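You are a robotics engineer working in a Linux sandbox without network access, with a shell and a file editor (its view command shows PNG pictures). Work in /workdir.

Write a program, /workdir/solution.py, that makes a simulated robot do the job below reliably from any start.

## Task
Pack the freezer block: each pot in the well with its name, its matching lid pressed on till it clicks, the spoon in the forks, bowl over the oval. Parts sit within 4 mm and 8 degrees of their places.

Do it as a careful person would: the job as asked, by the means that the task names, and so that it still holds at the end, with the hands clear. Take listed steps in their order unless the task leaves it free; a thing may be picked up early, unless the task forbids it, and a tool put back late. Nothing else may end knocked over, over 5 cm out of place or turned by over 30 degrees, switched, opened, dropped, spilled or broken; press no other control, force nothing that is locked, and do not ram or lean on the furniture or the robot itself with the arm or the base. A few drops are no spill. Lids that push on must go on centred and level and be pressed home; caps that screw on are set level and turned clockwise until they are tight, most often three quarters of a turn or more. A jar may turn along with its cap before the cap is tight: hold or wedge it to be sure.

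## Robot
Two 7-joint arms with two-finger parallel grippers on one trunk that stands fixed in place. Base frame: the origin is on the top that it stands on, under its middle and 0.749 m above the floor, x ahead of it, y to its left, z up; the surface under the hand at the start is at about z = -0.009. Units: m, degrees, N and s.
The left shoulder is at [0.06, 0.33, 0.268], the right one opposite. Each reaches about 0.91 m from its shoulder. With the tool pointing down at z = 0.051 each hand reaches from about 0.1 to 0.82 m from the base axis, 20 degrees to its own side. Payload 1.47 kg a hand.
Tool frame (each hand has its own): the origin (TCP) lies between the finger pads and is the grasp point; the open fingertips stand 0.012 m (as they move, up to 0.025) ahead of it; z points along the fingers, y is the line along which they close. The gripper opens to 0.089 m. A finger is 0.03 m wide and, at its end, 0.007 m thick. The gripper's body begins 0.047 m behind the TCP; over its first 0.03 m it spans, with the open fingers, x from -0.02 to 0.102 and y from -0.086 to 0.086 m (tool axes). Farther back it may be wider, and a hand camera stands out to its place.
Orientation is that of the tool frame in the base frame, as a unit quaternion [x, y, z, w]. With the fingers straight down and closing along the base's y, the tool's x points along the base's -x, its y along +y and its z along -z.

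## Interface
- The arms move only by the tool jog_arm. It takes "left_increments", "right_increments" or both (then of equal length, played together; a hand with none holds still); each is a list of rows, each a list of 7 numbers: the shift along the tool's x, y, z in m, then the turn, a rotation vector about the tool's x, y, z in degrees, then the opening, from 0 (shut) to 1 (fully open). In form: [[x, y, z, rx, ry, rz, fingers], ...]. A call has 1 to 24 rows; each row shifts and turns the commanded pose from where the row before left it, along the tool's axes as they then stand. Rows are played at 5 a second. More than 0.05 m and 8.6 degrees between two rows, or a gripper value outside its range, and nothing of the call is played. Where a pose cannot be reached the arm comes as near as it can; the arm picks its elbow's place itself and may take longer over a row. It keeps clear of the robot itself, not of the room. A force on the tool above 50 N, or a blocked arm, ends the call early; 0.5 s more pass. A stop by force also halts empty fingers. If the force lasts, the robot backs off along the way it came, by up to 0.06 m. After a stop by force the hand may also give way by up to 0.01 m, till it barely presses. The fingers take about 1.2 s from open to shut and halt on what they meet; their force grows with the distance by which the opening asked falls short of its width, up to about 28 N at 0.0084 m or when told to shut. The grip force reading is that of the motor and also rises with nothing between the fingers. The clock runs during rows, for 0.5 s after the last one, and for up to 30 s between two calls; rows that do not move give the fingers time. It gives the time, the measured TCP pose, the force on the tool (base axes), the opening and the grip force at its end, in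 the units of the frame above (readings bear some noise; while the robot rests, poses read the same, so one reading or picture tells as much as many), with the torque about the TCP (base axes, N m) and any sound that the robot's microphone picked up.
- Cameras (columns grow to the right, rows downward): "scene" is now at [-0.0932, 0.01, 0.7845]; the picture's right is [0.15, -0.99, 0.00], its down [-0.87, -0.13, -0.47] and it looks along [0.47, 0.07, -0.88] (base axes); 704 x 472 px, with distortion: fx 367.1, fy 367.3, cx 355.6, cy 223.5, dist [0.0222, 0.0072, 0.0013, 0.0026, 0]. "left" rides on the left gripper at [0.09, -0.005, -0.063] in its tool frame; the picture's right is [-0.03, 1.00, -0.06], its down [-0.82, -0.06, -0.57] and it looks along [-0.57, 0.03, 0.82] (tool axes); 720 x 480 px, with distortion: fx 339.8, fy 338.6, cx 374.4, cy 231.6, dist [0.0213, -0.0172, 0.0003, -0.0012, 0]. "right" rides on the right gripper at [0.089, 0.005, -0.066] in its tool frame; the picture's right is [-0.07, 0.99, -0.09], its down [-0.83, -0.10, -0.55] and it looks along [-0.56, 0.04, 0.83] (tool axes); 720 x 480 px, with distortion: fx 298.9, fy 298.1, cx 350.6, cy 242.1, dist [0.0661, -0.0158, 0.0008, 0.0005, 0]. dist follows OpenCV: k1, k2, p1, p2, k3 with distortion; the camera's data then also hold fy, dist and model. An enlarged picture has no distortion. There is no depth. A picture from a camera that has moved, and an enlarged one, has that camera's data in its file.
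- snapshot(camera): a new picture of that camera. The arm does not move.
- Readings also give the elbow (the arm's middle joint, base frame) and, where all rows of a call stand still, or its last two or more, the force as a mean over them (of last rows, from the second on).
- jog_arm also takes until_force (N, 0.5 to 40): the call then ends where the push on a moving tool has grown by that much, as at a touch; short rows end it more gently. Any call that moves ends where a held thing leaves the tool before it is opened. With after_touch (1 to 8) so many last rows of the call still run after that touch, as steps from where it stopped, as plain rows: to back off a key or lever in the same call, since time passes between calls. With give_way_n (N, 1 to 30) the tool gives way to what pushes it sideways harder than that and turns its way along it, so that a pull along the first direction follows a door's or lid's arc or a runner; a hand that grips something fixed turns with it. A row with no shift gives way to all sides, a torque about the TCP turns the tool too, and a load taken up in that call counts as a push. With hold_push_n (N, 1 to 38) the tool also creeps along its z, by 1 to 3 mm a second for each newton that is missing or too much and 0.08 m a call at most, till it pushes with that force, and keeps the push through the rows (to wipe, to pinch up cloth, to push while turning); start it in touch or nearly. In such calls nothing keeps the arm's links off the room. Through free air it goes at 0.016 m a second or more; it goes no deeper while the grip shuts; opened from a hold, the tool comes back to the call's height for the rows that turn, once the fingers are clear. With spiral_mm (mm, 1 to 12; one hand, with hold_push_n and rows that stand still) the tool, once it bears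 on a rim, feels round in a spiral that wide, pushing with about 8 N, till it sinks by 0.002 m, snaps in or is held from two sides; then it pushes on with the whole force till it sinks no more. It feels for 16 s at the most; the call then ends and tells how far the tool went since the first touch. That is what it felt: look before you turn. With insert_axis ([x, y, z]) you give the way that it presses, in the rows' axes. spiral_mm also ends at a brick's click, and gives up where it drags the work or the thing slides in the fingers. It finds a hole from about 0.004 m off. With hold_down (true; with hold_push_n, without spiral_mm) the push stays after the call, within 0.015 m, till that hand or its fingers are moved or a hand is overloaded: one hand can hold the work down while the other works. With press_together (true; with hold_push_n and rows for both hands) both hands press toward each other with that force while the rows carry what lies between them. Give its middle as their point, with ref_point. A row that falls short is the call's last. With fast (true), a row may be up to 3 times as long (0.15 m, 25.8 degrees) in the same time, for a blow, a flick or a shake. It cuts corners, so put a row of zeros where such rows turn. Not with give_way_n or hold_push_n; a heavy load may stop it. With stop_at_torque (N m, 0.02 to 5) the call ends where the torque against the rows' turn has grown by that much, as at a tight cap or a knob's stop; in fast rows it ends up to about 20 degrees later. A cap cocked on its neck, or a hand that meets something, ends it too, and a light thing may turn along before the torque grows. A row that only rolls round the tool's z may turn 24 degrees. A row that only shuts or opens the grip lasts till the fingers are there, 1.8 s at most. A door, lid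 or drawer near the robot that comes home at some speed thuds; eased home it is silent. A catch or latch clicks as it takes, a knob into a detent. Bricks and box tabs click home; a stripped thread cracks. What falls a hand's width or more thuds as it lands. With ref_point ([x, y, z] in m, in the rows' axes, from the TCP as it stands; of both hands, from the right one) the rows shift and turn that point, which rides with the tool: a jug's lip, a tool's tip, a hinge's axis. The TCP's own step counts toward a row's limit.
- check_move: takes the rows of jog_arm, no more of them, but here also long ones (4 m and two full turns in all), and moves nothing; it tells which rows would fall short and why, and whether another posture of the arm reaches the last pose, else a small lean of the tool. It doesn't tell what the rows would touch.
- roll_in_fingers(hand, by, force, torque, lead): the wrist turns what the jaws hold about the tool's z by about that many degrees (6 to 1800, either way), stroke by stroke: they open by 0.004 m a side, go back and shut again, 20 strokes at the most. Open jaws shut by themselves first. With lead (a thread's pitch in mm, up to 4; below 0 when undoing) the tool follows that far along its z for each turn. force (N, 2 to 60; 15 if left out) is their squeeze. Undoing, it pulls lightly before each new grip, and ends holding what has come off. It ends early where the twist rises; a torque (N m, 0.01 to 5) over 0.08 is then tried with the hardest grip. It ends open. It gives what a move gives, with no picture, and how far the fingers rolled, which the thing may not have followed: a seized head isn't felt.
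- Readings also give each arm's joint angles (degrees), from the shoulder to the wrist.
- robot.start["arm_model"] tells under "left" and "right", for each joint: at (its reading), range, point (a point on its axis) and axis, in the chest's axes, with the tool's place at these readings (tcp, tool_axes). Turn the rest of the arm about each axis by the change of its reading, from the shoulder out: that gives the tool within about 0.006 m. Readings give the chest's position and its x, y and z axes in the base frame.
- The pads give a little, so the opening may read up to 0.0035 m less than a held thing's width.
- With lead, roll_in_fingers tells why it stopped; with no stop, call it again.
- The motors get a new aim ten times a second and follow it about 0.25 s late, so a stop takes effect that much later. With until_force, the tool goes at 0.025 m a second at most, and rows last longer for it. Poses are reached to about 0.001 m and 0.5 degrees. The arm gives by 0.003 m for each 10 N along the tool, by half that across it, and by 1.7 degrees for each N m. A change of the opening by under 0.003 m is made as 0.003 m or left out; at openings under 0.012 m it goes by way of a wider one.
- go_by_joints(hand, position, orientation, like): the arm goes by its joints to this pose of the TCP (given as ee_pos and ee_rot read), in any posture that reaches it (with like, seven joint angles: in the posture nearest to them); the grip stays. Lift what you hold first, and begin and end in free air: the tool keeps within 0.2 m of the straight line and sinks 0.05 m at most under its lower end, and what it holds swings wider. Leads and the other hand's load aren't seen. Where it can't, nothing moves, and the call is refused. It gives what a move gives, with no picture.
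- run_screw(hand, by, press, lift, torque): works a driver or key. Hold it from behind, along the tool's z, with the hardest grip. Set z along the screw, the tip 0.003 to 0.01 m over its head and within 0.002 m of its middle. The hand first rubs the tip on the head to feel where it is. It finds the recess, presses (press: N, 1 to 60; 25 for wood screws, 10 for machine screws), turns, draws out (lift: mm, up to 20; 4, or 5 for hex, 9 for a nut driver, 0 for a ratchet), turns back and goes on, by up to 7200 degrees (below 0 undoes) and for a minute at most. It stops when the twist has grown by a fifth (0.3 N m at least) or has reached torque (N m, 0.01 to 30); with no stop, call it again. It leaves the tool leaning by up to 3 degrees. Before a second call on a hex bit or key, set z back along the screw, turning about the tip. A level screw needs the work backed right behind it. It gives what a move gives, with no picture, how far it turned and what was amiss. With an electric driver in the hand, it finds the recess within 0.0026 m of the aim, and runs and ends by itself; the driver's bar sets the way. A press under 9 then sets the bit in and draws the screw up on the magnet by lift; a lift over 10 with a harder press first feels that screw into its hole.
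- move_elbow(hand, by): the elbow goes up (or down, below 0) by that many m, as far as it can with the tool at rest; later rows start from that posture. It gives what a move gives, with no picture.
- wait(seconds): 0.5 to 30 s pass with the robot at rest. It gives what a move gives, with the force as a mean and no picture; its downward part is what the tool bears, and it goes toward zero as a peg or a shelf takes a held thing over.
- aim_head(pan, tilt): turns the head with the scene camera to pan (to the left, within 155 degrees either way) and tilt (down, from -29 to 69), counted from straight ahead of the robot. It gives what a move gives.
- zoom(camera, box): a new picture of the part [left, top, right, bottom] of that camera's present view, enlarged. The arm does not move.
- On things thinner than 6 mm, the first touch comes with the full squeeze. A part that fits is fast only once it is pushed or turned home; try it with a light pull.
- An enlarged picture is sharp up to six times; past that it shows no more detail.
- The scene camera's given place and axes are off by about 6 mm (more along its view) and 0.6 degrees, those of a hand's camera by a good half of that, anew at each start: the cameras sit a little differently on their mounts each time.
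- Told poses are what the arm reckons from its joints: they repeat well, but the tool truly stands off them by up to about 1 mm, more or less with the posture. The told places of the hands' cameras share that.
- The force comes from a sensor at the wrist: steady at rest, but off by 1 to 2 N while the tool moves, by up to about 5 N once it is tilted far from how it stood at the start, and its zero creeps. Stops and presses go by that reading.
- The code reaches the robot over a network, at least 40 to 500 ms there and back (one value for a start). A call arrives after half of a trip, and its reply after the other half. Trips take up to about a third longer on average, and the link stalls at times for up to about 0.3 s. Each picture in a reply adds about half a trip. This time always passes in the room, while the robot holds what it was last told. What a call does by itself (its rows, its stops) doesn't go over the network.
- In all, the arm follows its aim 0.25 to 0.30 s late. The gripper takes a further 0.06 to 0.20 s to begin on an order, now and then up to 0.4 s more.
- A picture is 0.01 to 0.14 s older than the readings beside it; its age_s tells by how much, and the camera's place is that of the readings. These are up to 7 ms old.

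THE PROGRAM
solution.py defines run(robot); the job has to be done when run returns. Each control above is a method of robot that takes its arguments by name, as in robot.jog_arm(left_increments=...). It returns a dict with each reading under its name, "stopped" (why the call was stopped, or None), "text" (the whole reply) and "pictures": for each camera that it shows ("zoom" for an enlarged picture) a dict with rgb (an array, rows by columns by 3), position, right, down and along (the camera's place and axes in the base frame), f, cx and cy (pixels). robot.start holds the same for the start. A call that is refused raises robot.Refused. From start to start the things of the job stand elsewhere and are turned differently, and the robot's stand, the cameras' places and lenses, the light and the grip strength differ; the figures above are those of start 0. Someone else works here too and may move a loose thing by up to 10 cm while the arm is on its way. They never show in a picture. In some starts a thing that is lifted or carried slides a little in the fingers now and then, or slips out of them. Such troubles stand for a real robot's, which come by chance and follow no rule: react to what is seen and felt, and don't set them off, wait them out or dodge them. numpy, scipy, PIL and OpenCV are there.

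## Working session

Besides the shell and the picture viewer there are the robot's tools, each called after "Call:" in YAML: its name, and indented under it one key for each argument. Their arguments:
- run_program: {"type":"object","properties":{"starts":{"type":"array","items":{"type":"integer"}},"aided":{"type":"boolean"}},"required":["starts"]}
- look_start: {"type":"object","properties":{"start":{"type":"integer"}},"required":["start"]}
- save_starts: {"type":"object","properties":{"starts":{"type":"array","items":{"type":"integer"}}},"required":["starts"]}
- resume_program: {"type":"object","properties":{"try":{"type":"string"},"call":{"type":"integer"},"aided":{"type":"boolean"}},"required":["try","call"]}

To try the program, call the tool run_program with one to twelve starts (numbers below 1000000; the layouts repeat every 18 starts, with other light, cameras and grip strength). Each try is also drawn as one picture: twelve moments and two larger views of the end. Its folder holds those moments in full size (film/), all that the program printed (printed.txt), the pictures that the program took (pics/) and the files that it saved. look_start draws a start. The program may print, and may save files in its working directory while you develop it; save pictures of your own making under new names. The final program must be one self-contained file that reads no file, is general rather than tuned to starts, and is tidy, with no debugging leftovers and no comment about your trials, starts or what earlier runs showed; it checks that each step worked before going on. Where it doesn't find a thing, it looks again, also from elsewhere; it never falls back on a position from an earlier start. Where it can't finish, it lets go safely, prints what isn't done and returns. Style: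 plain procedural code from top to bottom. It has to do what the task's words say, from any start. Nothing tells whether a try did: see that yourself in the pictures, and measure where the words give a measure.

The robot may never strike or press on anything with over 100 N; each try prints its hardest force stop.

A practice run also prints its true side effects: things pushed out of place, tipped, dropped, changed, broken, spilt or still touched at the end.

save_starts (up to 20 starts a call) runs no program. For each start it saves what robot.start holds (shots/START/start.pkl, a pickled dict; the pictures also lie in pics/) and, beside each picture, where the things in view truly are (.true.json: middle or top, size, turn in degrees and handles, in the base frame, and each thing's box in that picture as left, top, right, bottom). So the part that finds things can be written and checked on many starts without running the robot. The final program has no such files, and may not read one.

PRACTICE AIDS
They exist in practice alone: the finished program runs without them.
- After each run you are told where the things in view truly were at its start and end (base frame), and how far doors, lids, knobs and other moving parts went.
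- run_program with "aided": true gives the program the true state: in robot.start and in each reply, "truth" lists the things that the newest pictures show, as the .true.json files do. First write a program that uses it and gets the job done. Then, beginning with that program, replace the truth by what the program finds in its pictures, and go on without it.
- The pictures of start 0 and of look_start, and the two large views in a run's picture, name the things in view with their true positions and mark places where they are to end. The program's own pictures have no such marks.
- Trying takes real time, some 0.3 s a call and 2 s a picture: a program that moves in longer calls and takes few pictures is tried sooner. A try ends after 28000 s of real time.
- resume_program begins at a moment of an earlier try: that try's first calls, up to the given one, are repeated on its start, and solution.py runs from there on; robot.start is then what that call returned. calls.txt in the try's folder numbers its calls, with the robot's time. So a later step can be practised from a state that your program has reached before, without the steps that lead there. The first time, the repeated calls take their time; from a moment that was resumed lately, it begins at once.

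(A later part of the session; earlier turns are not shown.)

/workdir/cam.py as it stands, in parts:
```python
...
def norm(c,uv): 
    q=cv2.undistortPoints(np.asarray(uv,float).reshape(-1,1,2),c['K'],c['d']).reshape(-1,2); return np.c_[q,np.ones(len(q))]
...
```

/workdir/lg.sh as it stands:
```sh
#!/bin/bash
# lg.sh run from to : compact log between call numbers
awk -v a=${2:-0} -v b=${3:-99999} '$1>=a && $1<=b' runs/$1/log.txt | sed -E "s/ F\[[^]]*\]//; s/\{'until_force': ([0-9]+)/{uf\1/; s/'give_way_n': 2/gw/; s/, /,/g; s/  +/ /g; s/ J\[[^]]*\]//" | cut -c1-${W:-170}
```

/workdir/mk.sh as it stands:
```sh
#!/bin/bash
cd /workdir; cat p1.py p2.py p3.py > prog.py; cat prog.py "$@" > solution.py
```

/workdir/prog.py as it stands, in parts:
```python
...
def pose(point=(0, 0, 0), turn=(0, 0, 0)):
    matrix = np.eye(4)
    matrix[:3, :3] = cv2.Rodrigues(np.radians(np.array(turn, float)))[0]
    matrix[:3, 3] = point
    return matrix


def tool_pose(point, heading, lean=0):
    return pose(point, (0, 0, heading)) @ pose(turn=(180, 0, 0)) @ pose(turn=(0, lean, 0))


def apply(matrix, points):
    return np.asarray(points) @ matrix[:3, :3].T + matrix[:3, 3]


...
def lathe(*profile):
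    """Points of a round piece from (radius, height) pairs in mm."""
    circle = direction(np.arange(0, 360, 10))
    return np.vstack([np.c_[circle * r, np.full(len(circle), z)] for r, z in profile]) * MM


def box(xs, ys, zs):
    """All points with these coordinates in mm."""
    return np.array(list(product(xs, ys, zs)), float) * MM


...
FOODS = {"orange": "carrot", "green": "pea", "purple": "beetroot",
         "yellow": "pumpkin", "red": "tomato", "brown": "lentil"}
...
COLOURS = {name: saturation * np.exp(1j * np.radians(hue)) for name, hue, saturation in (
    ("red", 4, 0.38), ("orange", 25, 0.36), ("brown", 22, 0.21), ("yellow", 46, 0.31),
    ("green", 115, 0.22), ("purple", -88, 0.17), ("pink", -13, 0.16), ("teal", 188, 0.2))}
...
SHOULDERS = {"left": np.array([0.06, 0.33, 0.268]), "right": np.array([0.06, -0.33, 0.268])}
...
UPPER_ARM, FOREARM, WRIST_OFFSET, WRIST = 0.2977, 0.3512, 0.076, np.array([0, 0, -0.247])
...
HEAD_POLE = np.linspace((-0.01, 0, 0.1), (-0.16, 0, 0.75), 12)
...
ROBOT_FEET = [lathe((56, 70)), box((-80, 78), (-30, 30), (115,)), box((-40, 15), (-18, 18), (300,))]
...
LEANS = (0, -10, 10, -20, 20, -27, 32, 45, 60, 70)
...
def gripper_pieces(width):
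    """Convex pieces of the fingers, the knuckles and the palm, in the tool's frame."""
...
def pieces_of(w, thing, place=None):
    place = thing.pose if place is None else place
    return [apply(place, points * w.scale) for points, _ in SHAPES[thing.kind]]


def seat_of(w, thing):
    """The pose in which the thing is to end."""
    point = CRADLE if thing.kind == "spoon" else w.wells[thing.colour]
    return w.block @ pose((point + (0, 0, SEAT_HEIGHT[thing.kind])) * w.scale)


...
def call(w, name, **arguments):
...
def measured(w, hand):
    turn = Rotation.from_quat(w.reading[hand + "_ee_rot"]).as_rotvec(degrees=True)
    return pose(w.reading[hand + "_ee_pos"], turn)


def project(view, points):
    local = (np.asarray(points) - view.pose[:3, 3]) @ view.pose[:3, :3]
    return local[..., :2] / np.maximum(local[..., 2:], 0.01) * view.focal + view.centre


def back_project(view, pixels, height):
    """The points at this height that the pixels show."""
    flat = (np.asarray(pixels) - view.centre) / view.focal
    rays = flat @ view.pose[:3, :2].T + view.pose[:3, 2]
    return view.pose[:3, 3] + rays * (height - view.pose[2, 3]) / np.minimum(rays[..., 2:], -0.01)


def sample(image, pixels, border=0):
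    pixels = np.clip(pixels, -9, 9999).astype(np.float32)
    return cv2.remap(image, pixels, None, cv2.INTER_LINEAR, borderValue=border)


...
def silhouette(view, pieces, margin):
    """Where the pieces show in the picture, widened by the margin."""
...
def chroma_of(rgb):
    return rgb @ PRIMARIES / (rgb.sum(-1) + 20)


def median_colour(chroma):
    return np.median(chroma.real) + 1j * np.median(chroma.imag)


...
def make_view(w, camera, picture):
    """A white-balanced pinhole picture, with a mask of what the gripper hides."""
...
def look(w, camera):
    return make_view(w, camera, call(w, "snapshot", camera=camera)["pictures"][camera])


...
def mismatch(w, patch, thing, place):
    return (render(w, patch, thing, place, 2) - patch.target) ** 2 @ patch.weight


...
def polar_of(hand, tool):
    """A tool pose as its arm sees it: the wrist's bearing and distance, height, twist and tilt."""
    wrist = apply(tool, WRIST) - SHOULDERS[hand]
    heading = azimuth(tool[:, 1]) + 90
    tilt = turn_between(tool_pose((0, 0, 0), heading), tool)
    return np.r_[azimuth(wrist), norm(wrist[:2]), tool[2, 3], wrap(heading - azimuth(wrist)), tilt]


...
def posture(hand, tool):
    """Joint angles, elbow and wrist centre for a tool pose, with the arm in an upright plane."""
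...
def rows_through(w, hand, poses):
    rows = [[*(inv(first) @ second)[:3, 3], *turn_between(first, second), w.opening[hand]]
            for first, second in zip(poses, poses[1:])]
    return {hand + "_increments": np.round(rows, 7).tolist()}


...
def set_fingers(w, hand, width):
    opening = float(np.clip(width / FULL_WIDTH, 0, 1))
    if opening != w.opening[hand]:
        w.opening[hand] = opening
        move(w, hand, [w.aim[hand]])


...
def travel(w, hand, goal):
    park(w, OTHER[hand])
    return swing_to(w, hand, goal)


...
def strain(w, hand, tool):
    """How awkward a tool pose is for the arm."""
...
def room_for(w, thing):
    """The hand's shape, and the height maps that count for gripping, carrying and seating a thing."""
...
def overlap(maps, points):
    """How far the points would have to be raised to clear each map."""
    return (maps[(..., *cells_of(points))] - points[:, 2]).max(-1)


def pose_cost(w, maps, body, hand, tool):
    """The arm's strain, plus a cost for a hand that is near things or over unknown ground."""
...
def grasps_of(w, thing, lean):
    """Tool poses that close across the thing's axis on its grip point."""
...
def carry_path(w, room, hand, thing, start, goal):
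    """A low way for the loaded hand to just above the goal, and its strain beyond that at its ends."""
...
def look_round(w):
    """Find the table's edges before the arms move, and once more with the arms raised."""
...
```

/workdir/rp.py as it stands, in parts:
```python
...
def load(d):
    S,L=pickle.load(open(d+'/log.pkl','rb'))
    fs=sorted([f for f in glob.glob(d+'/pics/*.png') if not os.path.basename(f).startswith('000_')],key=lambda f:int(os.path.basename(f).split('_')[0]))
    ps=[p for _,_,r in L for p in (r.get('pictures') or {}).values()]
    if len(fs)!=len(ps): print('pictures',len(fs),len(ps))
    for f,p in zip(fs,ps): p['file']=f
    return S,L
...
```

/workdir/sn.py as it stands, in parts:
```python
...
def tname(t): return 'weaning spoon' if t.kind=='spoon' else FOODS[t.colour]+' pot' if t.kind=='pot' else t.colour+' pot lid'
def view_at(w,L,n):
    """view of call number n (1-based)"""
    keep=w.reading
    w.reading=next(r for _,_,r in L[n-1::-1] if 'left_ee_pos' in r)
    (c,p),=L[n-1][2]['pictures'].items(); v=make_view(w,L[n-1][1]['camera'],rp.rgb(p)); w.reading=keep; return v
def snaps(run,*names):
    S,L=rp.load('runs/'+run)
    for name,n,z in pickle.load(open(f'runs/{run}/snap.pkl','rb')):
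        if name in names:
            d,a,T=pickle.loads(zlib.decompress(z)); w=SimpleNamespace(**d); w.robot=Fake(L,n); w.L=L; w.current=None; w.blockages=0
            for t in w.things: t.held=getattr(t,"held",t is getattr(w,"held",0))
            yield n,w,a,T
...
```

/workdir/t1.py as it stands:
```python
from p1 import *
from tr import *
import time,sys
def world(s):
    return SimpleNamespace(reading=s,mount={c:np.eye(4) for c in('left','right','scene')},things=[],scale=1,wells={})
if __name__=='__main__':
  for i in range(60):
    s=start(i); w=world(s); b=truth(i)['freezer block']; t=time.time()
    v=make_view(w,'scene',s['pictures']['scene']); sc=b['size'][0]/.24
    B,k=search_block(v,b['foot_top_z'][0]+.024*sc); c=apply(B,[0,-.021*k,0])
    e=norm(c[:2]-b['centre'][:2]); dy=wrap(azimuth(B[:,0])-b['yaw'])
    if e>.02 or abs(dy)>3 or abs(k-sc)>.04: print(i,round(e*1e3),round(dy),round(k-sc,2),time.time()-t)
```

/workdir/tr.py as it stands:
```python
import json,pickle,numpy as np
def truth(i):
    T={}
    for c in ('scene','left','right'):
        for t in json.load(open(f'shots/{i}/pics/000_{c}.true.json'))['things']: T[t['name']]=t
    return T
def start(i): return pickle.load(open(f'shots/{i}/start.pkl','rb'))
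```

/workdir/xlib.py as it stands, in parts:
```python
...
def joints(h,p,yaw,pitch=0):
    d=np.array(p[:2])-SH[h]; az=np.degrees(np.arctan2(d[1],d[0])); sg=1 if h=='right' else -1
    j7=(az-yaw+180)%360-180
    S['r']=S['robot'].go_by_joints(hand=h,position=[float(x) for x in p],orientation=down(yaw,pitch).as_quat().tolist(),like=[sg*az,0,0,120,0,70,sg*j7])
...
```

```bash
cd /workdir; W=330 ./lg.sh 018_start8 0 80 | grep -E "sight|survey|adjust|walls" | cut -c1-330 | head -40; echo; W=150 ./lg.sh 018_start4 | grep -A14 -m1 "PLAN spoon"
```

```text
3 0s walls [ 3. -87. 93.] [0.77 0.46 0.96]
8 8s walls [ 3. -87. 93.] [0.77 0.46 0.97]
32 40s adjust True srrrlllll [0.11,0.14,0.11,0.09,0.29,1.03,0.71,0.92,0.2] [360.7,267.2,16.8] 1.066 table -8.8 [-0.008,0.031] {'scene': [-3.0,-2.8,0.1],'left': [-0.1,-4.3,-4.1],'right': [-4.7,-2.0,-3.4]}
52 44s sight scene [('lid',[0.17,-0.07],0.02,30,0.42),('lid',[0.28,0.01],0.02,119,0.25),('lid',[0.1,0.04],0.12,50,0.34),('lid',[0.51,0.21],0.02,7,0.46),('lid',[0.48,-0.0],0.02,25,0.26),('pot',[0.15,0.26],0.05,117,0.18),('lid',[0.52,0.07],0.02,-83,0.19),('pot',[0.36,0.61],0.04,48,0.26),('pot',[0.55,0.26],0.05,9,0.32),('lid',[-0.0
53 44s sight left [('lid',[0.08,0.52],0.1,22,0.17),('lid',[-0.0,0.93],0.34,19,0.16),('lid',[0.63,0.91],0.4,18,0.17),('lid',[0.03,0.88],0.38,20,0.16),('lid',[0.27,0.97],0.63,19,0.16),('lid',[0.21,0.96],0.65,19,0.14),('lid',[0.09,0.96],0.64,20,0.14),('lid',[0.16,0.96],0.65,19,0.14),('lid',[0.0,0.93],0.37,19,0.16),('lid',[0.42,0.97
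53 44s walls [ 3. -87. 93.] [0.77 0.46 0.97]
53 44s survey carrot pot [157.4,-69.4,15.7] tilt 0.0 err [58.4,-576.4,-0.3] truetilt 0
53 44s survey pea pot [151.9,258.0,15.7] tilt 0.0 err [-1.1,3.0,-0.3] truetilt 0
53 44s survey beetroot pot [500.0,379.8,15.7] tilt 0.0 err [3.0,1.8,-0.3] truetilt 0
53 44s survey pumpkin pot [360.7,609.5,15.7] tilt 0.0 err [3.7,5.5,-0.3] truetilt 0
53 44s survey tomato pot [554.9,264.4,15.7] tilt 0.0 err [2.9,0.4,-0.3] truetilt 0
53 44s survey lentil pot [553.4,499.5,15.7] tilt 0.0 err [4.4,2.5,-0.3] truetilt 0
53 44s survey carrot lid [484.5,-2.5,-2.4] tilt 0.0 err [312.5,71.5,-0.4] truetilt 0
53 44s survey pea lid [275.6,8.7,-2.4] tilt 0.0 err [-2.4,-0.3,-0.4] truetilt 0
53 44s survey beetroot lid [516.0,70.2,-2.4] tilt 0.0 err [0.0,-1.8,-0.4] truetilt 0
53 44s survey pumpkin lid [99.7,39.0,-2.4] tilt 0.0 err [-3.3,2.0,-0.4] truetilt 0
53 44s survey tomato lid [512.8,207.6,-2.4] tilt 0.0 err [0.8,-0.4,-0.4] truetilt 0
53 44s survey lentil lid [81.8,520.0,-2.4] tilt 0.0 err [-403.2,521.0,-0.4] truetilt 0
53 44s survey spoon [505.0,-144.9,-1.4] tilt 0.0 err [-1.0,-2.9,-1.4] truetilt 0 yawerr -0.8

347 528s PLAN spoon ('right',[-19.27,0.3,0.02,9.26,0.0,0.0,-0.0])
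348 528s track spoon [321.0,-427.1,-0.4] tilt 0.0 err [0.0,-0.1,-0.4] truetilt 0 yawerr 0.1 0.09
350 530s track spoon [319.4,-425.8,-0.4] tilt 0.0 err [-1.6,1.2,-0.4] truetilt 0 yawerr 0.2 0.17
351 534s move True {uf6} right [345.7,-430.4,19.2] w26.8 off [-0.2,-0.1,-0.0]
352 535s pick True right [345.7,-430.4,19.2] w15.2
356 539s held [-26.5,-1.0,20.8] change [0.2,-0.8,1.2] 1.2 spoon [320.7,-410.5,11.4] tilt 1.3 err [0.7,2.5,-1.6] truetilt 0 yawerr -0.0 0.18
357 541s move False {uf4} right [324.2,-436.4,19.0] w15.2 off [0.1,-0.1,9.8]
362 547s PLAN spoon ('right',[-21.91,0.29,0.02,-59.03,0.0,0.0,0.0])
363 547s track spoon [320.7,-412.4,-0.4] tilt 0.0 err [0.7,-0.4,-0.4] truetilt 0 yawerr -0.0 0.08
365 549s track spoon [320.2,-410.6,-0.4] tilt 0.0 err [0.2,1.4,-0.4] truetilt 0 yawerr 0.1 0.07
366 552s move True {uf6} right [324.6,-437.1,18.6] w27.2 off [0.1,0.1,-0.6]
367 554s pick True right [324.5,-437.1,18.7] w15.2
371 555s held [-27.5,-0.6,19.7] change [-0.6,-0.6,0.7] 1.1 spoon [320.8,-403.8,12.0] tilt 1.1 err [-0.2,2.2,-1.0] truetilt 0 yawerr 0.1 0.19
372 558s move False {uf4} right [325.0,-430.9,18.7] w15.2 off [0.8,-0.4,10.0]
377 563s PLAN spoon ('right',[-27.48,0.31,0.02,-53.4,0.0,-10.0,0.0])
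```

View /workdir/runs/018_start4/film.png

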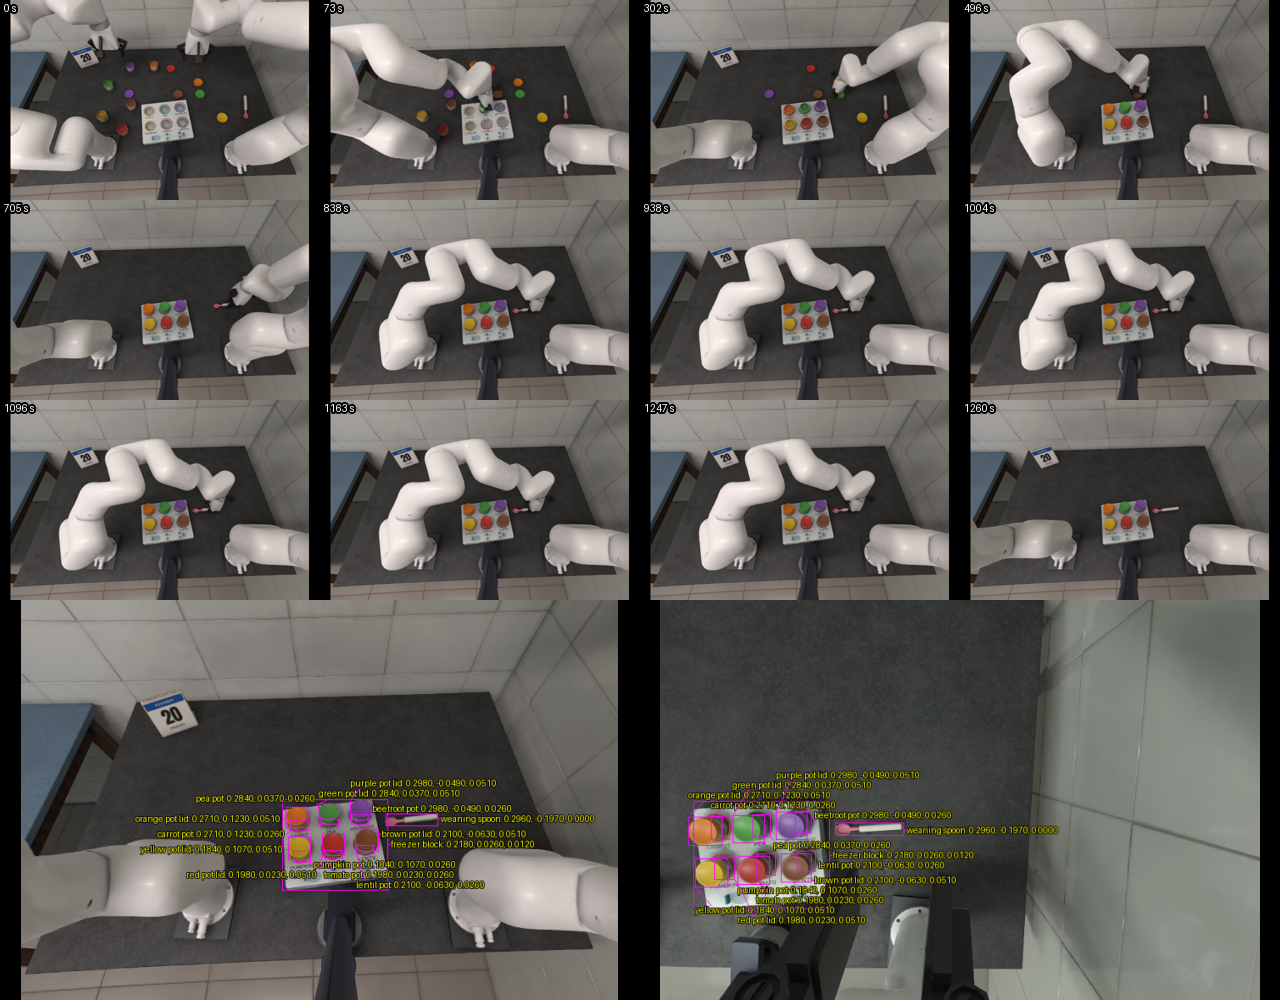

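```bash
cd /workdir && cat > q.py <<'E'
from sn import *
S=[x for x in snaps('018_start4','plan_pick') if x[2][0].kind=='spoon']
n,w,(t,),T=S[-1]; room=room_for(w,t); seat=seat_of(w,t); print(seat[:3,3])
for hand in SHOULDERS:
    for lean in LEANS[:7]:
        for g in grasps_of(w,t,lean):
            tool=seat@inv(inv(g)@t.pose); arm=posture(hand,tool); fa=np.vstack([np.linspace(arm.elbow, arm.wrist, 6), apply(tool,WRIST)])
            print(hand,lean,round(polar_of(hand,g)[3]),'g %.1f'%pose_cost(w,room.gripping,room.body,hand,g),'strain %.1f'%strain(w,hand,tool),'pole %.3f'%norm(fa[:,None]-HEAD_POLE,axis=-1).min(),np.round(overlap(room.seating,apply(tool,room.body))*1e3),round(arm.joints[6]),'%.1f'%carry_path(w,room,hand,t,g,tool)[1])
n,w,a,T=next(snaps('018_start8','plan_pick'))
ims=[np.clip(view_at(w,w.L,k).rgb[:472,:704,::-1]*1.2,0,255) for k in range(33,54) if w.L[k-1][0]=='snapshot']
cv2.imwrite('v/a.png',np.hstack(ims))
E
python3 q.py
```

```text
[0.13 0.01 0.03]
left 0 -15 g 0.0 strain 0.0 pole 0.179 [29. 29. 32. 36. 39.] -3 0.0
left 0 165 g inf strain inf pole 0.179 [29. 29. 32. 32. 39.] 177 inf
left -10 -14 g 1.2 strain 0.7 pole 0.179 [25. 28. 28. 29. 39.] -2 0.1
left -10 164 g 2.6 strain inf pole 0.180 [29. 29. 32. 39. 39.] 175 inf
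left 10 -16 g 0.7 strain 2.2 pole 0.180 [29. 29. 33. 39. 39.] -5 0.0
left 10 166 g inf strain inf pole 0.179 [27. 27. 29. 29. 39.] 178 inf
left -20 -13 g 3.2 strain 1.3 pole 0.188 [24. 24. 27. 29. 38.] -2 0.1
left -20 163 g 5.0 strain inf pole 0.156 [32. 32. 34. 41. 41.] 22 inf
left 20 -17 g 2.8 strain inf pole 0.156 [32. 35. 35. 41. 41.] -158 inf
left 20 167 g inf strain inf pole 0.188 [24. 26. 28. 28. 36.] 178 inf
left -27 -13 g inf strain 2.1 pole 0.193 [23. 24. 24. 27. 39.] -2 inf
left -27 162 g inf strain inf pole 0.187 [35. 36. 36. 43. 43.] -4 inf
left 32 -19 g inf strain inf pole 0.194 [37. 40. 40. 45. 53.] 152 inf
left 32 168 g inf strain inf pole 0.195 [-2. -2. 24. 29. 37.] 179 inf
right 0 -106 g 2.3 strain 2.0 pole 0.185 [29. 29. 32. 36. 39.] 158 0.0
right 0 74 g 1.9 strain 0.1 pole 0.185 [29. 29. 32. 32. 39.] -22 0.0
right -10 -97 g 2.6 strain 3.8 pole 0.198 [25. 28. 28. 29. 39.] 144 0.0
right -10 66 g 1.3 strain 0.7 pole 0.177 [29. 29. 32. 39. 39.] -16 0.2
right 10 -114 g 2.4 strain inf pole 0.177 [29. 29. 33. 39. 39.] 164 inf
right 10 83 g 2.9 strain 2.3 pole 0.198 [27. 27. 29. 29. 39.] -36 0.0
right -20 -88 g 2.3 strain inf pole 0.146 [24. 24. 27. 29. 38.] 59 0.0
right -20 59 g 2.2 strain 1.3 pole 0.169 [32. 32. 34. 41. 41.] -13 0.5
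right 20 -121 g 2.9 strain inf pole 0.169 [32. 35. 35. 41. 41.] 167 inf
right 20 92 g 3.3 strain inf pole 0.146 [24. 26. 28. 28. 36.] -121 0.0
right -27 -81 g 2.4 strain inf pole 0.172 [23. 24. 24. 27. 39.] 30 inf
right -27 54 g 4.6 strain 1.9 pole 0.167 [35. 36. 36. 43. 43.] -11 0.2
right 32 -129 g 4.0 strain inf pole 0.168 [37. 40. 40. 45. 53.] 170 inf
right 32 103 g 4.2 strain inf pole 0.182 [-2. -2. 24. 29. 37.] -142 inf[ WARN:0@2.576] global loadsave.cpp:1063 imwrite_ Unsupported depth image for selected encoder is fallbacked to CV_8U.
```

View /workdir/v/a.png

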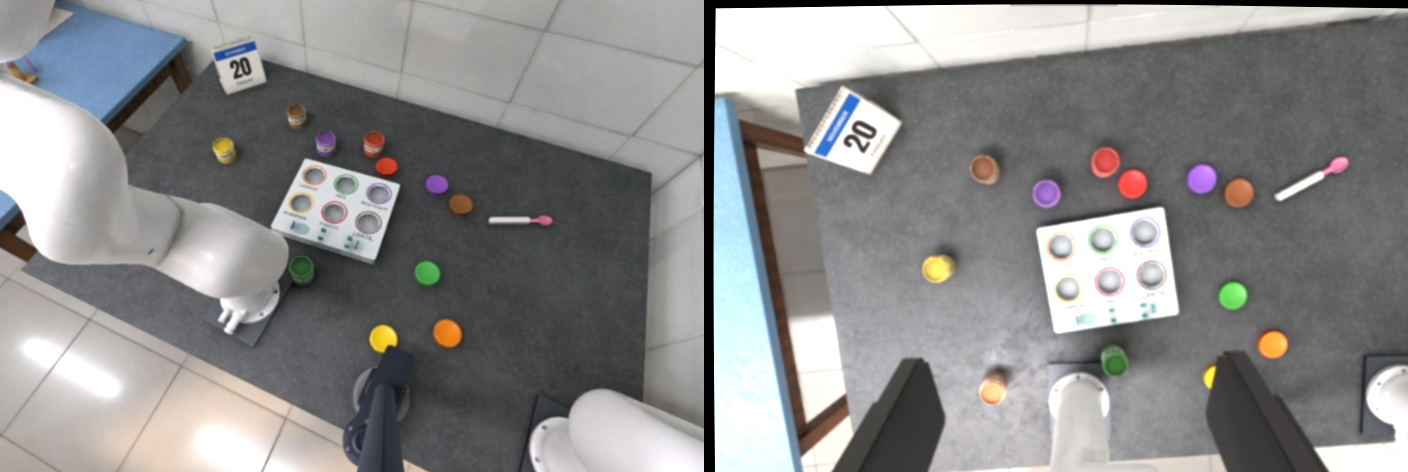

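```bash
cd /workdir && cat > q.py <<'E'
from prog import *
from tr import *
from t1 import world
np.set_printoptions(suppress=True,linewidth=200,precision=2)
R={}
for i in range(60):
    s=start(i); w=world(s); T=truth(i); w.scale=T['freezer block']['size'][0]/.24
    for c in w.mount:
        v=make_view(w,c,s['pictures'][c]); Tc={t['name']:t for t in json.load(open(f'shots/{i}/pics/000_{c}.true.json'))['things']}
        for kind,col,name in (('pot','orange','carrot pot'),('pot','brown','lentil pot'),('lid','orange','orange pot lid'),('lid','brown','brown pot lid')):
            if name not in Tc: continue
            t=SimpleNamespace(kind=kind,pose=pose(Tc[name]['centre']))
            m=silhouette(v,pieces_of(w,t),0); px=v.rgb[silhouette(v,pieces_of(w,t),.006)>v.hidden]; ch=chroma_of(px)
            k=(abs(ch)>.1)&(abs(np.angle(ch,deg=True)-25)<14)
            if k.sum()<.45*m.sum() or k.sum()<60: continue
            R.setdefault((c=='scene',kind,col),[]).append([i,np.median(abs(ch[k])),np.percentile(abs(ch[k]),85),np.median(np.angle(ch[k],deg=True)),np.percentile(px[k,0],70)/np.median(v.rgb[silhouette(v,pieces_of(w,t),.05)>v.hidden].min(-1))])
for k,r in sorted(R.items()):
    r=np.array(r); print(k,len(r),*[np.percentile(r[:,j],[0,5,50,95,100]) for j in (1,2,3,4)])
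for kind in ('pot','lid'):
    o={x[0]:x for x in R[True,kind,'orange']}; b={x[0]:x for x in R[True,kind,'brown']}
    print(kind,*[np.sort([o[i][j]/b[i][j] for i in o if i in b])[:5] for j in (1,2)])
E
python3 q.py; grep -h "sight scene" runs/018_*/log.txt | python3 -c "
import sys
for l in sys.stdin:
    S=eval(l[l.index('[('):]); print([(s[0],s[2],s[3],s[4]) for s in S if 15<s[3]<36 and s[2]<.25])"; grep -hE "sight (left|right)" runs/018_*/log.txt | python3 -c "
import sys
for l in sys.stdin:
    S=eval(l[l.index('[('):]); print([(s[0],s[2],s[3],s[4]) for s in S if s[2]<.25])" | head -12
```

```text
(False, 'lid', 'brown') 81 [0.14 0.2  0.22 0.26 0.28] [0.17 0.2  0.24 0.27 0.3 ] [15.51 17.32 21.99 26.98 28.85] [1.82 1.89 2.27 2.56 2.85]
(False, 'lid', 'orange') 51 [0.25 0.3  0.35 0.4  0.46] [0.31 0.32 0.37 0.42 0.48] [22.48 22.74 26.13 30.14 32.22] [2.6  3.   3.67 4.36 4.52]
(False, 'pot', 'brown') 74 [0.13 0.15 0.18 0.2  0.22] [0.14 0.16 0.2  0.27 0.34] [14.31 17.08 22.44 26.47 29.29] [1.36 1.42 1.73 1.99 2.08]
(False, 'pot', 'orange') 64 [0.22 0.24 0.27 0.32 0.35] [0.28 0.29 0.34 0.41 0.46] [19.09 20.82 25.02 28.99 31.37] [1.53 2.33 2.85 3.59 4.06]
(True, 'lid', 'brown') 56 [0.18 0.19 0.22 0.25 0.27] [0.2  0.2  0.23 0.27 0.29] [16.6  17.38 21.83 27.12 28.94] [1.93 1.96 2.25 2.56 2.74]
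(True, 'lid', 'orange') 54 [0.23 0.28 0.33 0.4  0.41] [0.31 0.32 0.38 0.43 0.49] [20.71 21.55 25.55 30.21 31.66] [2.86 3.26 3.76 4.35 4.73]
(True, 'pot', 'brown') 56 [0.15 0.16 0.17 0.21 0.22] [0.16 0.17 0.2  0.24 0.29] [16.09 16.96 22.11 27.48 27.69] [1.35 1.46 1.78 2.11 2.17]
(True, 'pot', 'orange') 57 [0.19 0.2  0.24 0.28 0.31] [0.28 0.3  0.34 0.41 0.46] [18.59 19.4  24.34 28.51 29.97] [2.17 2.43 2.99 3.71 4.03]
pot [1.15 1.15 1.18 1.18 1.18] [1.48 1.58 1.58 1.59 1.61]
lid [0.9  1.12 1.35 1.35 1.37] [1.18 1.35 1.43 1.43 1.5 ]
[('lid', 0.02, 29, 0.25), ('pot', 0.06, 28, 0.3), ('pot', 0.08, 24, 0.17)]
[('lid', 0.05, 27, 0.3), ('lid', 0.03, 20, 0.24), ('pot', 0.05, 28, 0.27), ('pot', 0.05, 24, 0.16)]
[('lid', 0.02, 27, 0.41), ('lid', 0.03, 22, 0.25), ('pot', 0.04, 25, 0.29), ('pot', 0.05, 19, 0.19), ('lid', 0.24, 22, 0.16)]
[('pot', 0.04, 25, 0.35), ('lid', 0.02, 25, 0.38), ('lid', 0.02, 20, 0.23), ('pot', 0.05, 23, 0.2)]
[('lid', 0.02, 30, 0.42), ('lid', 0.02, 25, 0.26), ('pot', 0.06, 27, 0.17)]
[]
[]
[]
[]
[]
[]
[]
[]
[]
[]
[]
[]
[]
[]
[('lid', 0.02, 31, 0.4), ('lid', 0.02, 28, 0.27), ('pot', 0.05, 23, 0.19), ('pot', 0.05, 27, 0.31)]
[('lid', 0.04, 29, 0.43)]
[]
[('lid', 0.17, 114, 0.21)]
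[('lid', 0.1, 22, 0.17)]
[('lid', 0.13, 47, 0.32)]
```

```bash
cd /workdir && cat > q.py <<'E'
from sn import *
from tr import *
from t1 import world
R={}
def feat(w,v,t):
    m=silhouette(v,pieces_of(w,t),0); px=v.rgb[silhouette(v,pieces_of(w,t),.006)>v.hidden]; ch=chroma_of(px)
    k=(abs(ch)>.1)&(abs(np.angle(ch/COLOURS[t.colour],deg=True))<20)
    if k.sum()<.45*m.sum()*(t.kind!='spoon') or k.sum()<50: return None
    ring=sample(v.rgb.min(-1),project(v,t.pose[:3,3]+lathe((60,0)))[None],255); g=np.percentile(ring,30)
    s=np.percentile(abs(ch[k]),85); l=np.percentile(px[k].max(-1),85)/g
    return [np.angle(median_colour(ch[k]),deg=True),s,l,s*l]
for i in range(60):
    s=start(i); w=world(s); T=truth(i); w.scale=T['freezer block']['size'][0]/.24
    for c in w.mount:
        v=make_view(w,c,s['pictures'][c]); Tc={t['name']:t for t in json.load(open(f'shots/{i}/pics/000_{c}.true.json'))['things']}
        for kind,col in [*product(('pot','lid'),FOODS),('spoon','pink')]:
            t=SimpleNamespace(kind=kind,colour=col)
            if tname(t) not in Tc: continue
            t.pose=pose(Tc[tname(t)]['centre'],(0,0,Tc[tname(t)]['yaw'])); f=feat(w,v,t)
            if f: R.setdefault((kind,col),[]).append(f)
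for k,r in sorted(R.items()):
    r=np.array(r); print(k,len(r),*[np.percentile(r[:,j],[0,3,50,97,100]).round(2*(j>0)) for j in range(4)])
n,w,a,T=next(snaps('018_start8','plan_pick'))
print(feat(w,view_at(w,w.L,53),SimpleNamespace(kind='pot',colour='orange',pose=pose((.099,.507,.016)))))
E
python3 q.py
```

```text
('lid', 'brown') 137 [15. 17. 22. 28. 29.] [0.17 0.2  0.24 0.28 0.3 ] [1.75 1.95 2.36 2.86 4.38] [0.33 0.42 0.55 0.7  1.15]
('lid', 'green') 118 [103. 106. 115. 122. 124.] [0.19 0.2  0.23 0.28 0.29] [1.35 2.39 2.83 3.72  nan] [0.34 0.52 0.67 0.92  nan]
('lid', 'orange') 105 [21. 21. 26. 30. 33.] [0.31 0.32 0.37 0.43 0.49] [2.47 3.03 3.87 4.7  5.01] [0.93 1.04 1.46 1.93 2.17]
('lid', 'purple') 113 [-93. -92. -88. -80. -74.] [0.16 0.16 0.18 0.21 0.22] [2.16 2.4  3.04 4.02 4.33] [0.36 0.42 0.55 0.78 0.92]
('lid', 'red') 114 [-3. -2.  4. 11. 12.] [0.34 0.35 0.41 0.5  0.53] [1.74 2.68 3.37 4.23 5.4 ] [0.6  0.95 1.38 1.79 2.72]
('lid', 'yellow') 95 [43. 44. 47. 52. 54.] [0.27 0.28 0.33 0.4  0.42] [1.86 3.2  3.89 4.84 5.5 ] [0.78 0.92 1.25 1.71 1.8 ]
('pot', 'brown') 129 [14. 16. 22. 27. 31.] [0.14 0.16 0.2  0.29 0.34] [1.45 1.52 1.99 2.55 2.88] [0.21 0.27 0.39 0.69 0.92]
('pot', 'green') 105 [102. 107. 115. 120. 127.] [0.16 0.17 0.21 0.26 0.27] [1.6  1.82 2.23 2.94 3.74] [0.26 0.33 0.46 0.63 0.97]
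('pot', 'orange') 121 [18. 20. 26. 31. 33.] [0.28 0.29 0.34 0.42 0.46] [2.3  2.44 3.21 4.4  4.6 ] [0.68 0.75 1.09 1.78 1.89]
('pot', 'purple') 105 [-93. -92. -87. -82. -77.] [0.11 0.15 0.17 0.19 0.2 ] [1.6  1.99 2.44 3.   3.3 ] [0.18 0.3  0.41 0.53 0.62]
('pot', 'red') 91 [-5. -2.  4. 10. 13.] [0.24 0.28 0.35 0.45 0.5 ] [0.32 2.06 2.64 3.36 4.23] [0.08 0.65 0.91 1.41 1.98]
('pot', 'yellow') 106 [40. 42. 46. 50. 50.] [0.22 0.23 0.29 0.36 0.41] [0.32 2.38 3.08 3.94 4.23] [0.07 0.59 0.91 1.37 1.72]
('spoon', 'pink') 92 [-27. -22. -13.  -6.  -2.] [0.14 0.14 0.17 0.2  0.21] [1.27 2.86 3.44 4.43 4.63] [0.22 0.41 0.58 0.79 0.82]
[np.float64(22.264879869551716), np.float64(0.2026594473185674), np.float32(1.7207037), np.float64(0.3487168651062755)]/workdir/q.py:10: RuntimeWarning: divide by zero encountered in scalar divide
  s=np.percentile(abs(ch[k]),85); l=np.percentile(px[k].max(-1),85)/g
numpy/lib/_function_base_impl.py:4671: RuntimeWarning: invalid value encountered in subtract
  diff_b_a = subtract(b, a)
```

```bash
cd /workdir
cat > x9.py <<'E'


def run(robot):
    import pickle
    w=SimpleNamespace(robot=robot,reading=robot.start,current=None,blockages=0,table=0,mount={c:np.eye(4) for c in('scene','left','right')},edge_counts=np.zeros((360,120)),things=[])
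    w.aim={h:measured(w,h) for h in SHOULDERS}; w.opening=dict.fromkeys(SHOULDERS,1.)
    look_round(w); h='left'
    travel(w,h,tool_pose((.17,0,.16),-81)); set_fingers(w,h,.027)
    for y in (-.017,):
      for x in (.15,.14,.13,.125,.12,.11,.10,.08,.05):
        r=call(w,'check_move',**rows_through(w,h,[w.aim[h],tool_pose((.17,y,.045),-81),tool_pose((x,y,.045),-81)]))['text']
        print(x,y,r[:230].replace('\n',' '))
    V=[]
    for t in (tool_pose((.06,.13,.16),90,-25),tool_pose((.15,.09,.16),30,-20)):
        if travel(w,h,t): set_fingers(w,h,1); V.append(look(w,h))
    pickle.dump(V,open('V.pkl','wb'))
E
./mk.sh x9.py
```

```text
(no output)
```

Call:
run_program:
  starts: [4]
  aided: true

```text
start 4: the program ran to its end; ended at 20 s after 24 calls; force stops 0; side effects: none; picture: runs/019_start4/film.png
truly, at the start (base frame, m): freezer block middle [0.219, 0.026, 0.012], turned -81.0 degrees; carrot pot middle [0.599, 0.12, 0.017], turned -132.0 degrees; pea pot middle [0.435, 0.384, 0.017], turned -1.0 degrees; beetroot pot middle [0.586, 0.275, 0.017], turned -36.0 degrees; pumpkin pot middle [0.231, 0.374, 0.017], turned -6.0 degrees; tomato pot middle [0.157, 0.249, 0.017], turned -44.0 degrees; lentil pot middle [0.306, 0.227, 0.017], turned 140.0 degrees; weaning spoon middle [0.321, -0.427, 0.0], turned -10.0 degrees; orange pot lid middle [0.487, -0.166, -0.001], turned -77.0 degrees; green pot lid middle [0.4, -0.172, -0.001], turned 141.0 degrees; purple pot lid middle [0.389, 0.256, -0.001], turned 45.0 degrees; yellow pot lid middle [0.25, -0.285, -0.001], turned -166.0 degrees; red pot lid middle [0.595, 0.009, -0.001], turned 45.0 degrees; brown pot lid middle [0.395, -0.038, -0.001], turned 115.0 degrees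; desk calendar middle [0.649, 0.578, 0.053], turned -61.0 degrees
truly, at the end (base frame, m): freezer block middle [0.219, 0.026, 0.012], turned -81.0 degrees; carrot pot middle [0.599, 0.12, 0.017], turned -132.0 degrees; beetroot pot middle [0.586, 0.275, 0.017], turned -36.0 degrees; pumpkin pot middle [0.231, 0.374, 0.017], turned -6.0 degrees; tomato pot middle [0.157, 0.249, 0.017], turned -44.0 degrees; lentil pot middle [0.306, 0.227, 0.017], turned 140.0 degrees; weaning spoon middle [0.321, -0.427, 0.0], turned -10.0 degrees; orange pot lid middle [0.487, -0.166, -0.001], turned -77.0 degrees; green pot lid middle [0.4, -0.172, -0.001], turned 141.0 degrees; purple pot lid middle [0.389, 0.256, -0.001], turned 45.0 degrees; yellow pot lid middle [0.25, -0.285, -0.001], turned -166.0 degrees; red pot lid middle [0.595, 0.009, -0.001], turned 45.0 degrees; brown pot lid middle [0.395, -0.038, -0.001], turned 115.0 degrees
0.15 -0.017 every row is in reach
0.14 -0.017 every row is in reach
0.13 -0.017 every row is in reach
0.125 -0.017 every row is in reach
0.12 -0.017 every row is in reach
0.11 -0.017 every row is in reach
0.1 -0.017 every row is in reach
0.08 -0.017 left hand would fall short: row 2 (row 2: the arm would meet the robot's body; short by 0.011 m and 0.0 degrees; no clear posture reaches the last pose from here)
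0.05 -0.017 left hand would fall short: row 2 (row 2: the arm would meet the robot's body; short by 0.041 m and 0.0 degrees; no clear posture reaches the last pose from here)
```

```bash
cd /workdir && cat > q.py <<'E'
from prog import *
import pickle
V=pickle.load(open('runs/019_start4/V.pkl','rb')); ims=[]
for v in V:
    im=np.clip(255*(v.rgb[...,::-1]/255)**.6,0,255).astype(np.uint8).copy()
    for p,c in zip(ROBOT_FEET[:3],((0,255,0),(0,0,255),(255,0,0))): cv2.polylines(im,[cv2.convexHull(np.int32(project(v,p)))],True,c,1)
    for x in (0,.04,.08,.12):
        for z in (0,.04,.08,.12): 
            q=np.int32(project(v,(x,0,z))); cv2.circle(im,q,2,(0,255,255),-1); cv2.putText(im,'%d,%d'%(x*100,z*100),q,0,.4,(0,255,255))
    ims.append(im)
cv2.imwrite('v/a.png',np.hstack(ims))
E
python3 q.py
```

```text
(no output)
```

View /workdir/v/a.png

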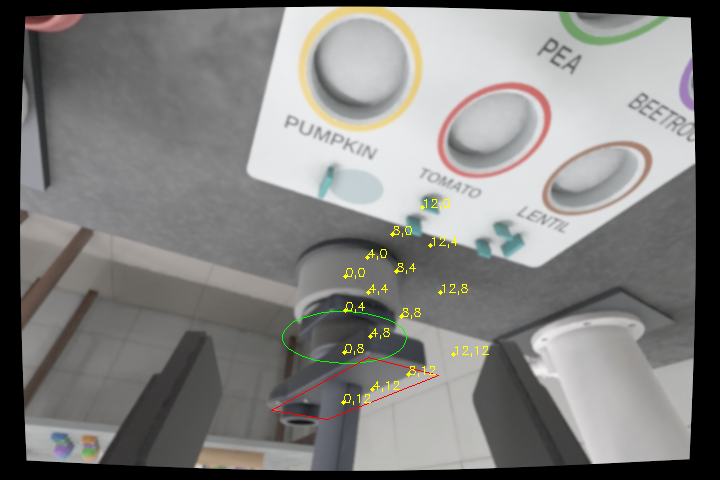

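```bash
cd /workdir && cat > q.py <<'E'
from sn import *
from tr import start
from t1 import world
v=pickle.load(open('runs/019_start4/V.pkl','rb'))[0]
for z in (.09,.1,.105,.11): print(z,back_project(v,(425,364),z)*1e3)
def crop(v,p,r,pieces):
    c=project(v,p); k=250/r; M=np.array([[k,0,250-k*c[0]],[0,k,250-k*c[1]]])
    im=cv2.warpAffine(np.clip(255*(v.rgb[...,::-1]/255)**.5,0,255).astype(np.uint8),M,(500,500),flags=cv2.INTER_CUBIC)
    for q in pieces: cv2.polylines(im,[cv2.convexHull(np.int32(project(v,q)@M[:,:2]+M[:,2]))],True,(0,0,255),1)
    return im
P=[box((-80,68),(-27,27),(102,))]
s=start(4); sv=make_view(world(s),'scene',s['pictures']['scene'])
n,w,a,T=[x for x in snaps('018_start4','track') if x[2][1].kind=='spoon'][1]; hv=look(w,a[0]); tool=measured(w,a[0])
cv2.imwrite('v/a.png',np.hstack([crop(v,(.02,0,.09),100,P),crop(sv,(.02,0,.09),50,P),crop(hv,apply(tool,(0,0,.0)),330,[apply(tool,p) for p in gripper_pieces(w.reading[a[0]+'_width'])])]))
E
python3 q.py
```

```text
0.09 [ 38.22 -58.21  90.  ]
0.1 [ 58.77 -37.61 100.  ]
0.105 [ 69.04 -27.3  105.  ]
0.11 [ 79.32 -17.   110.  ]
```

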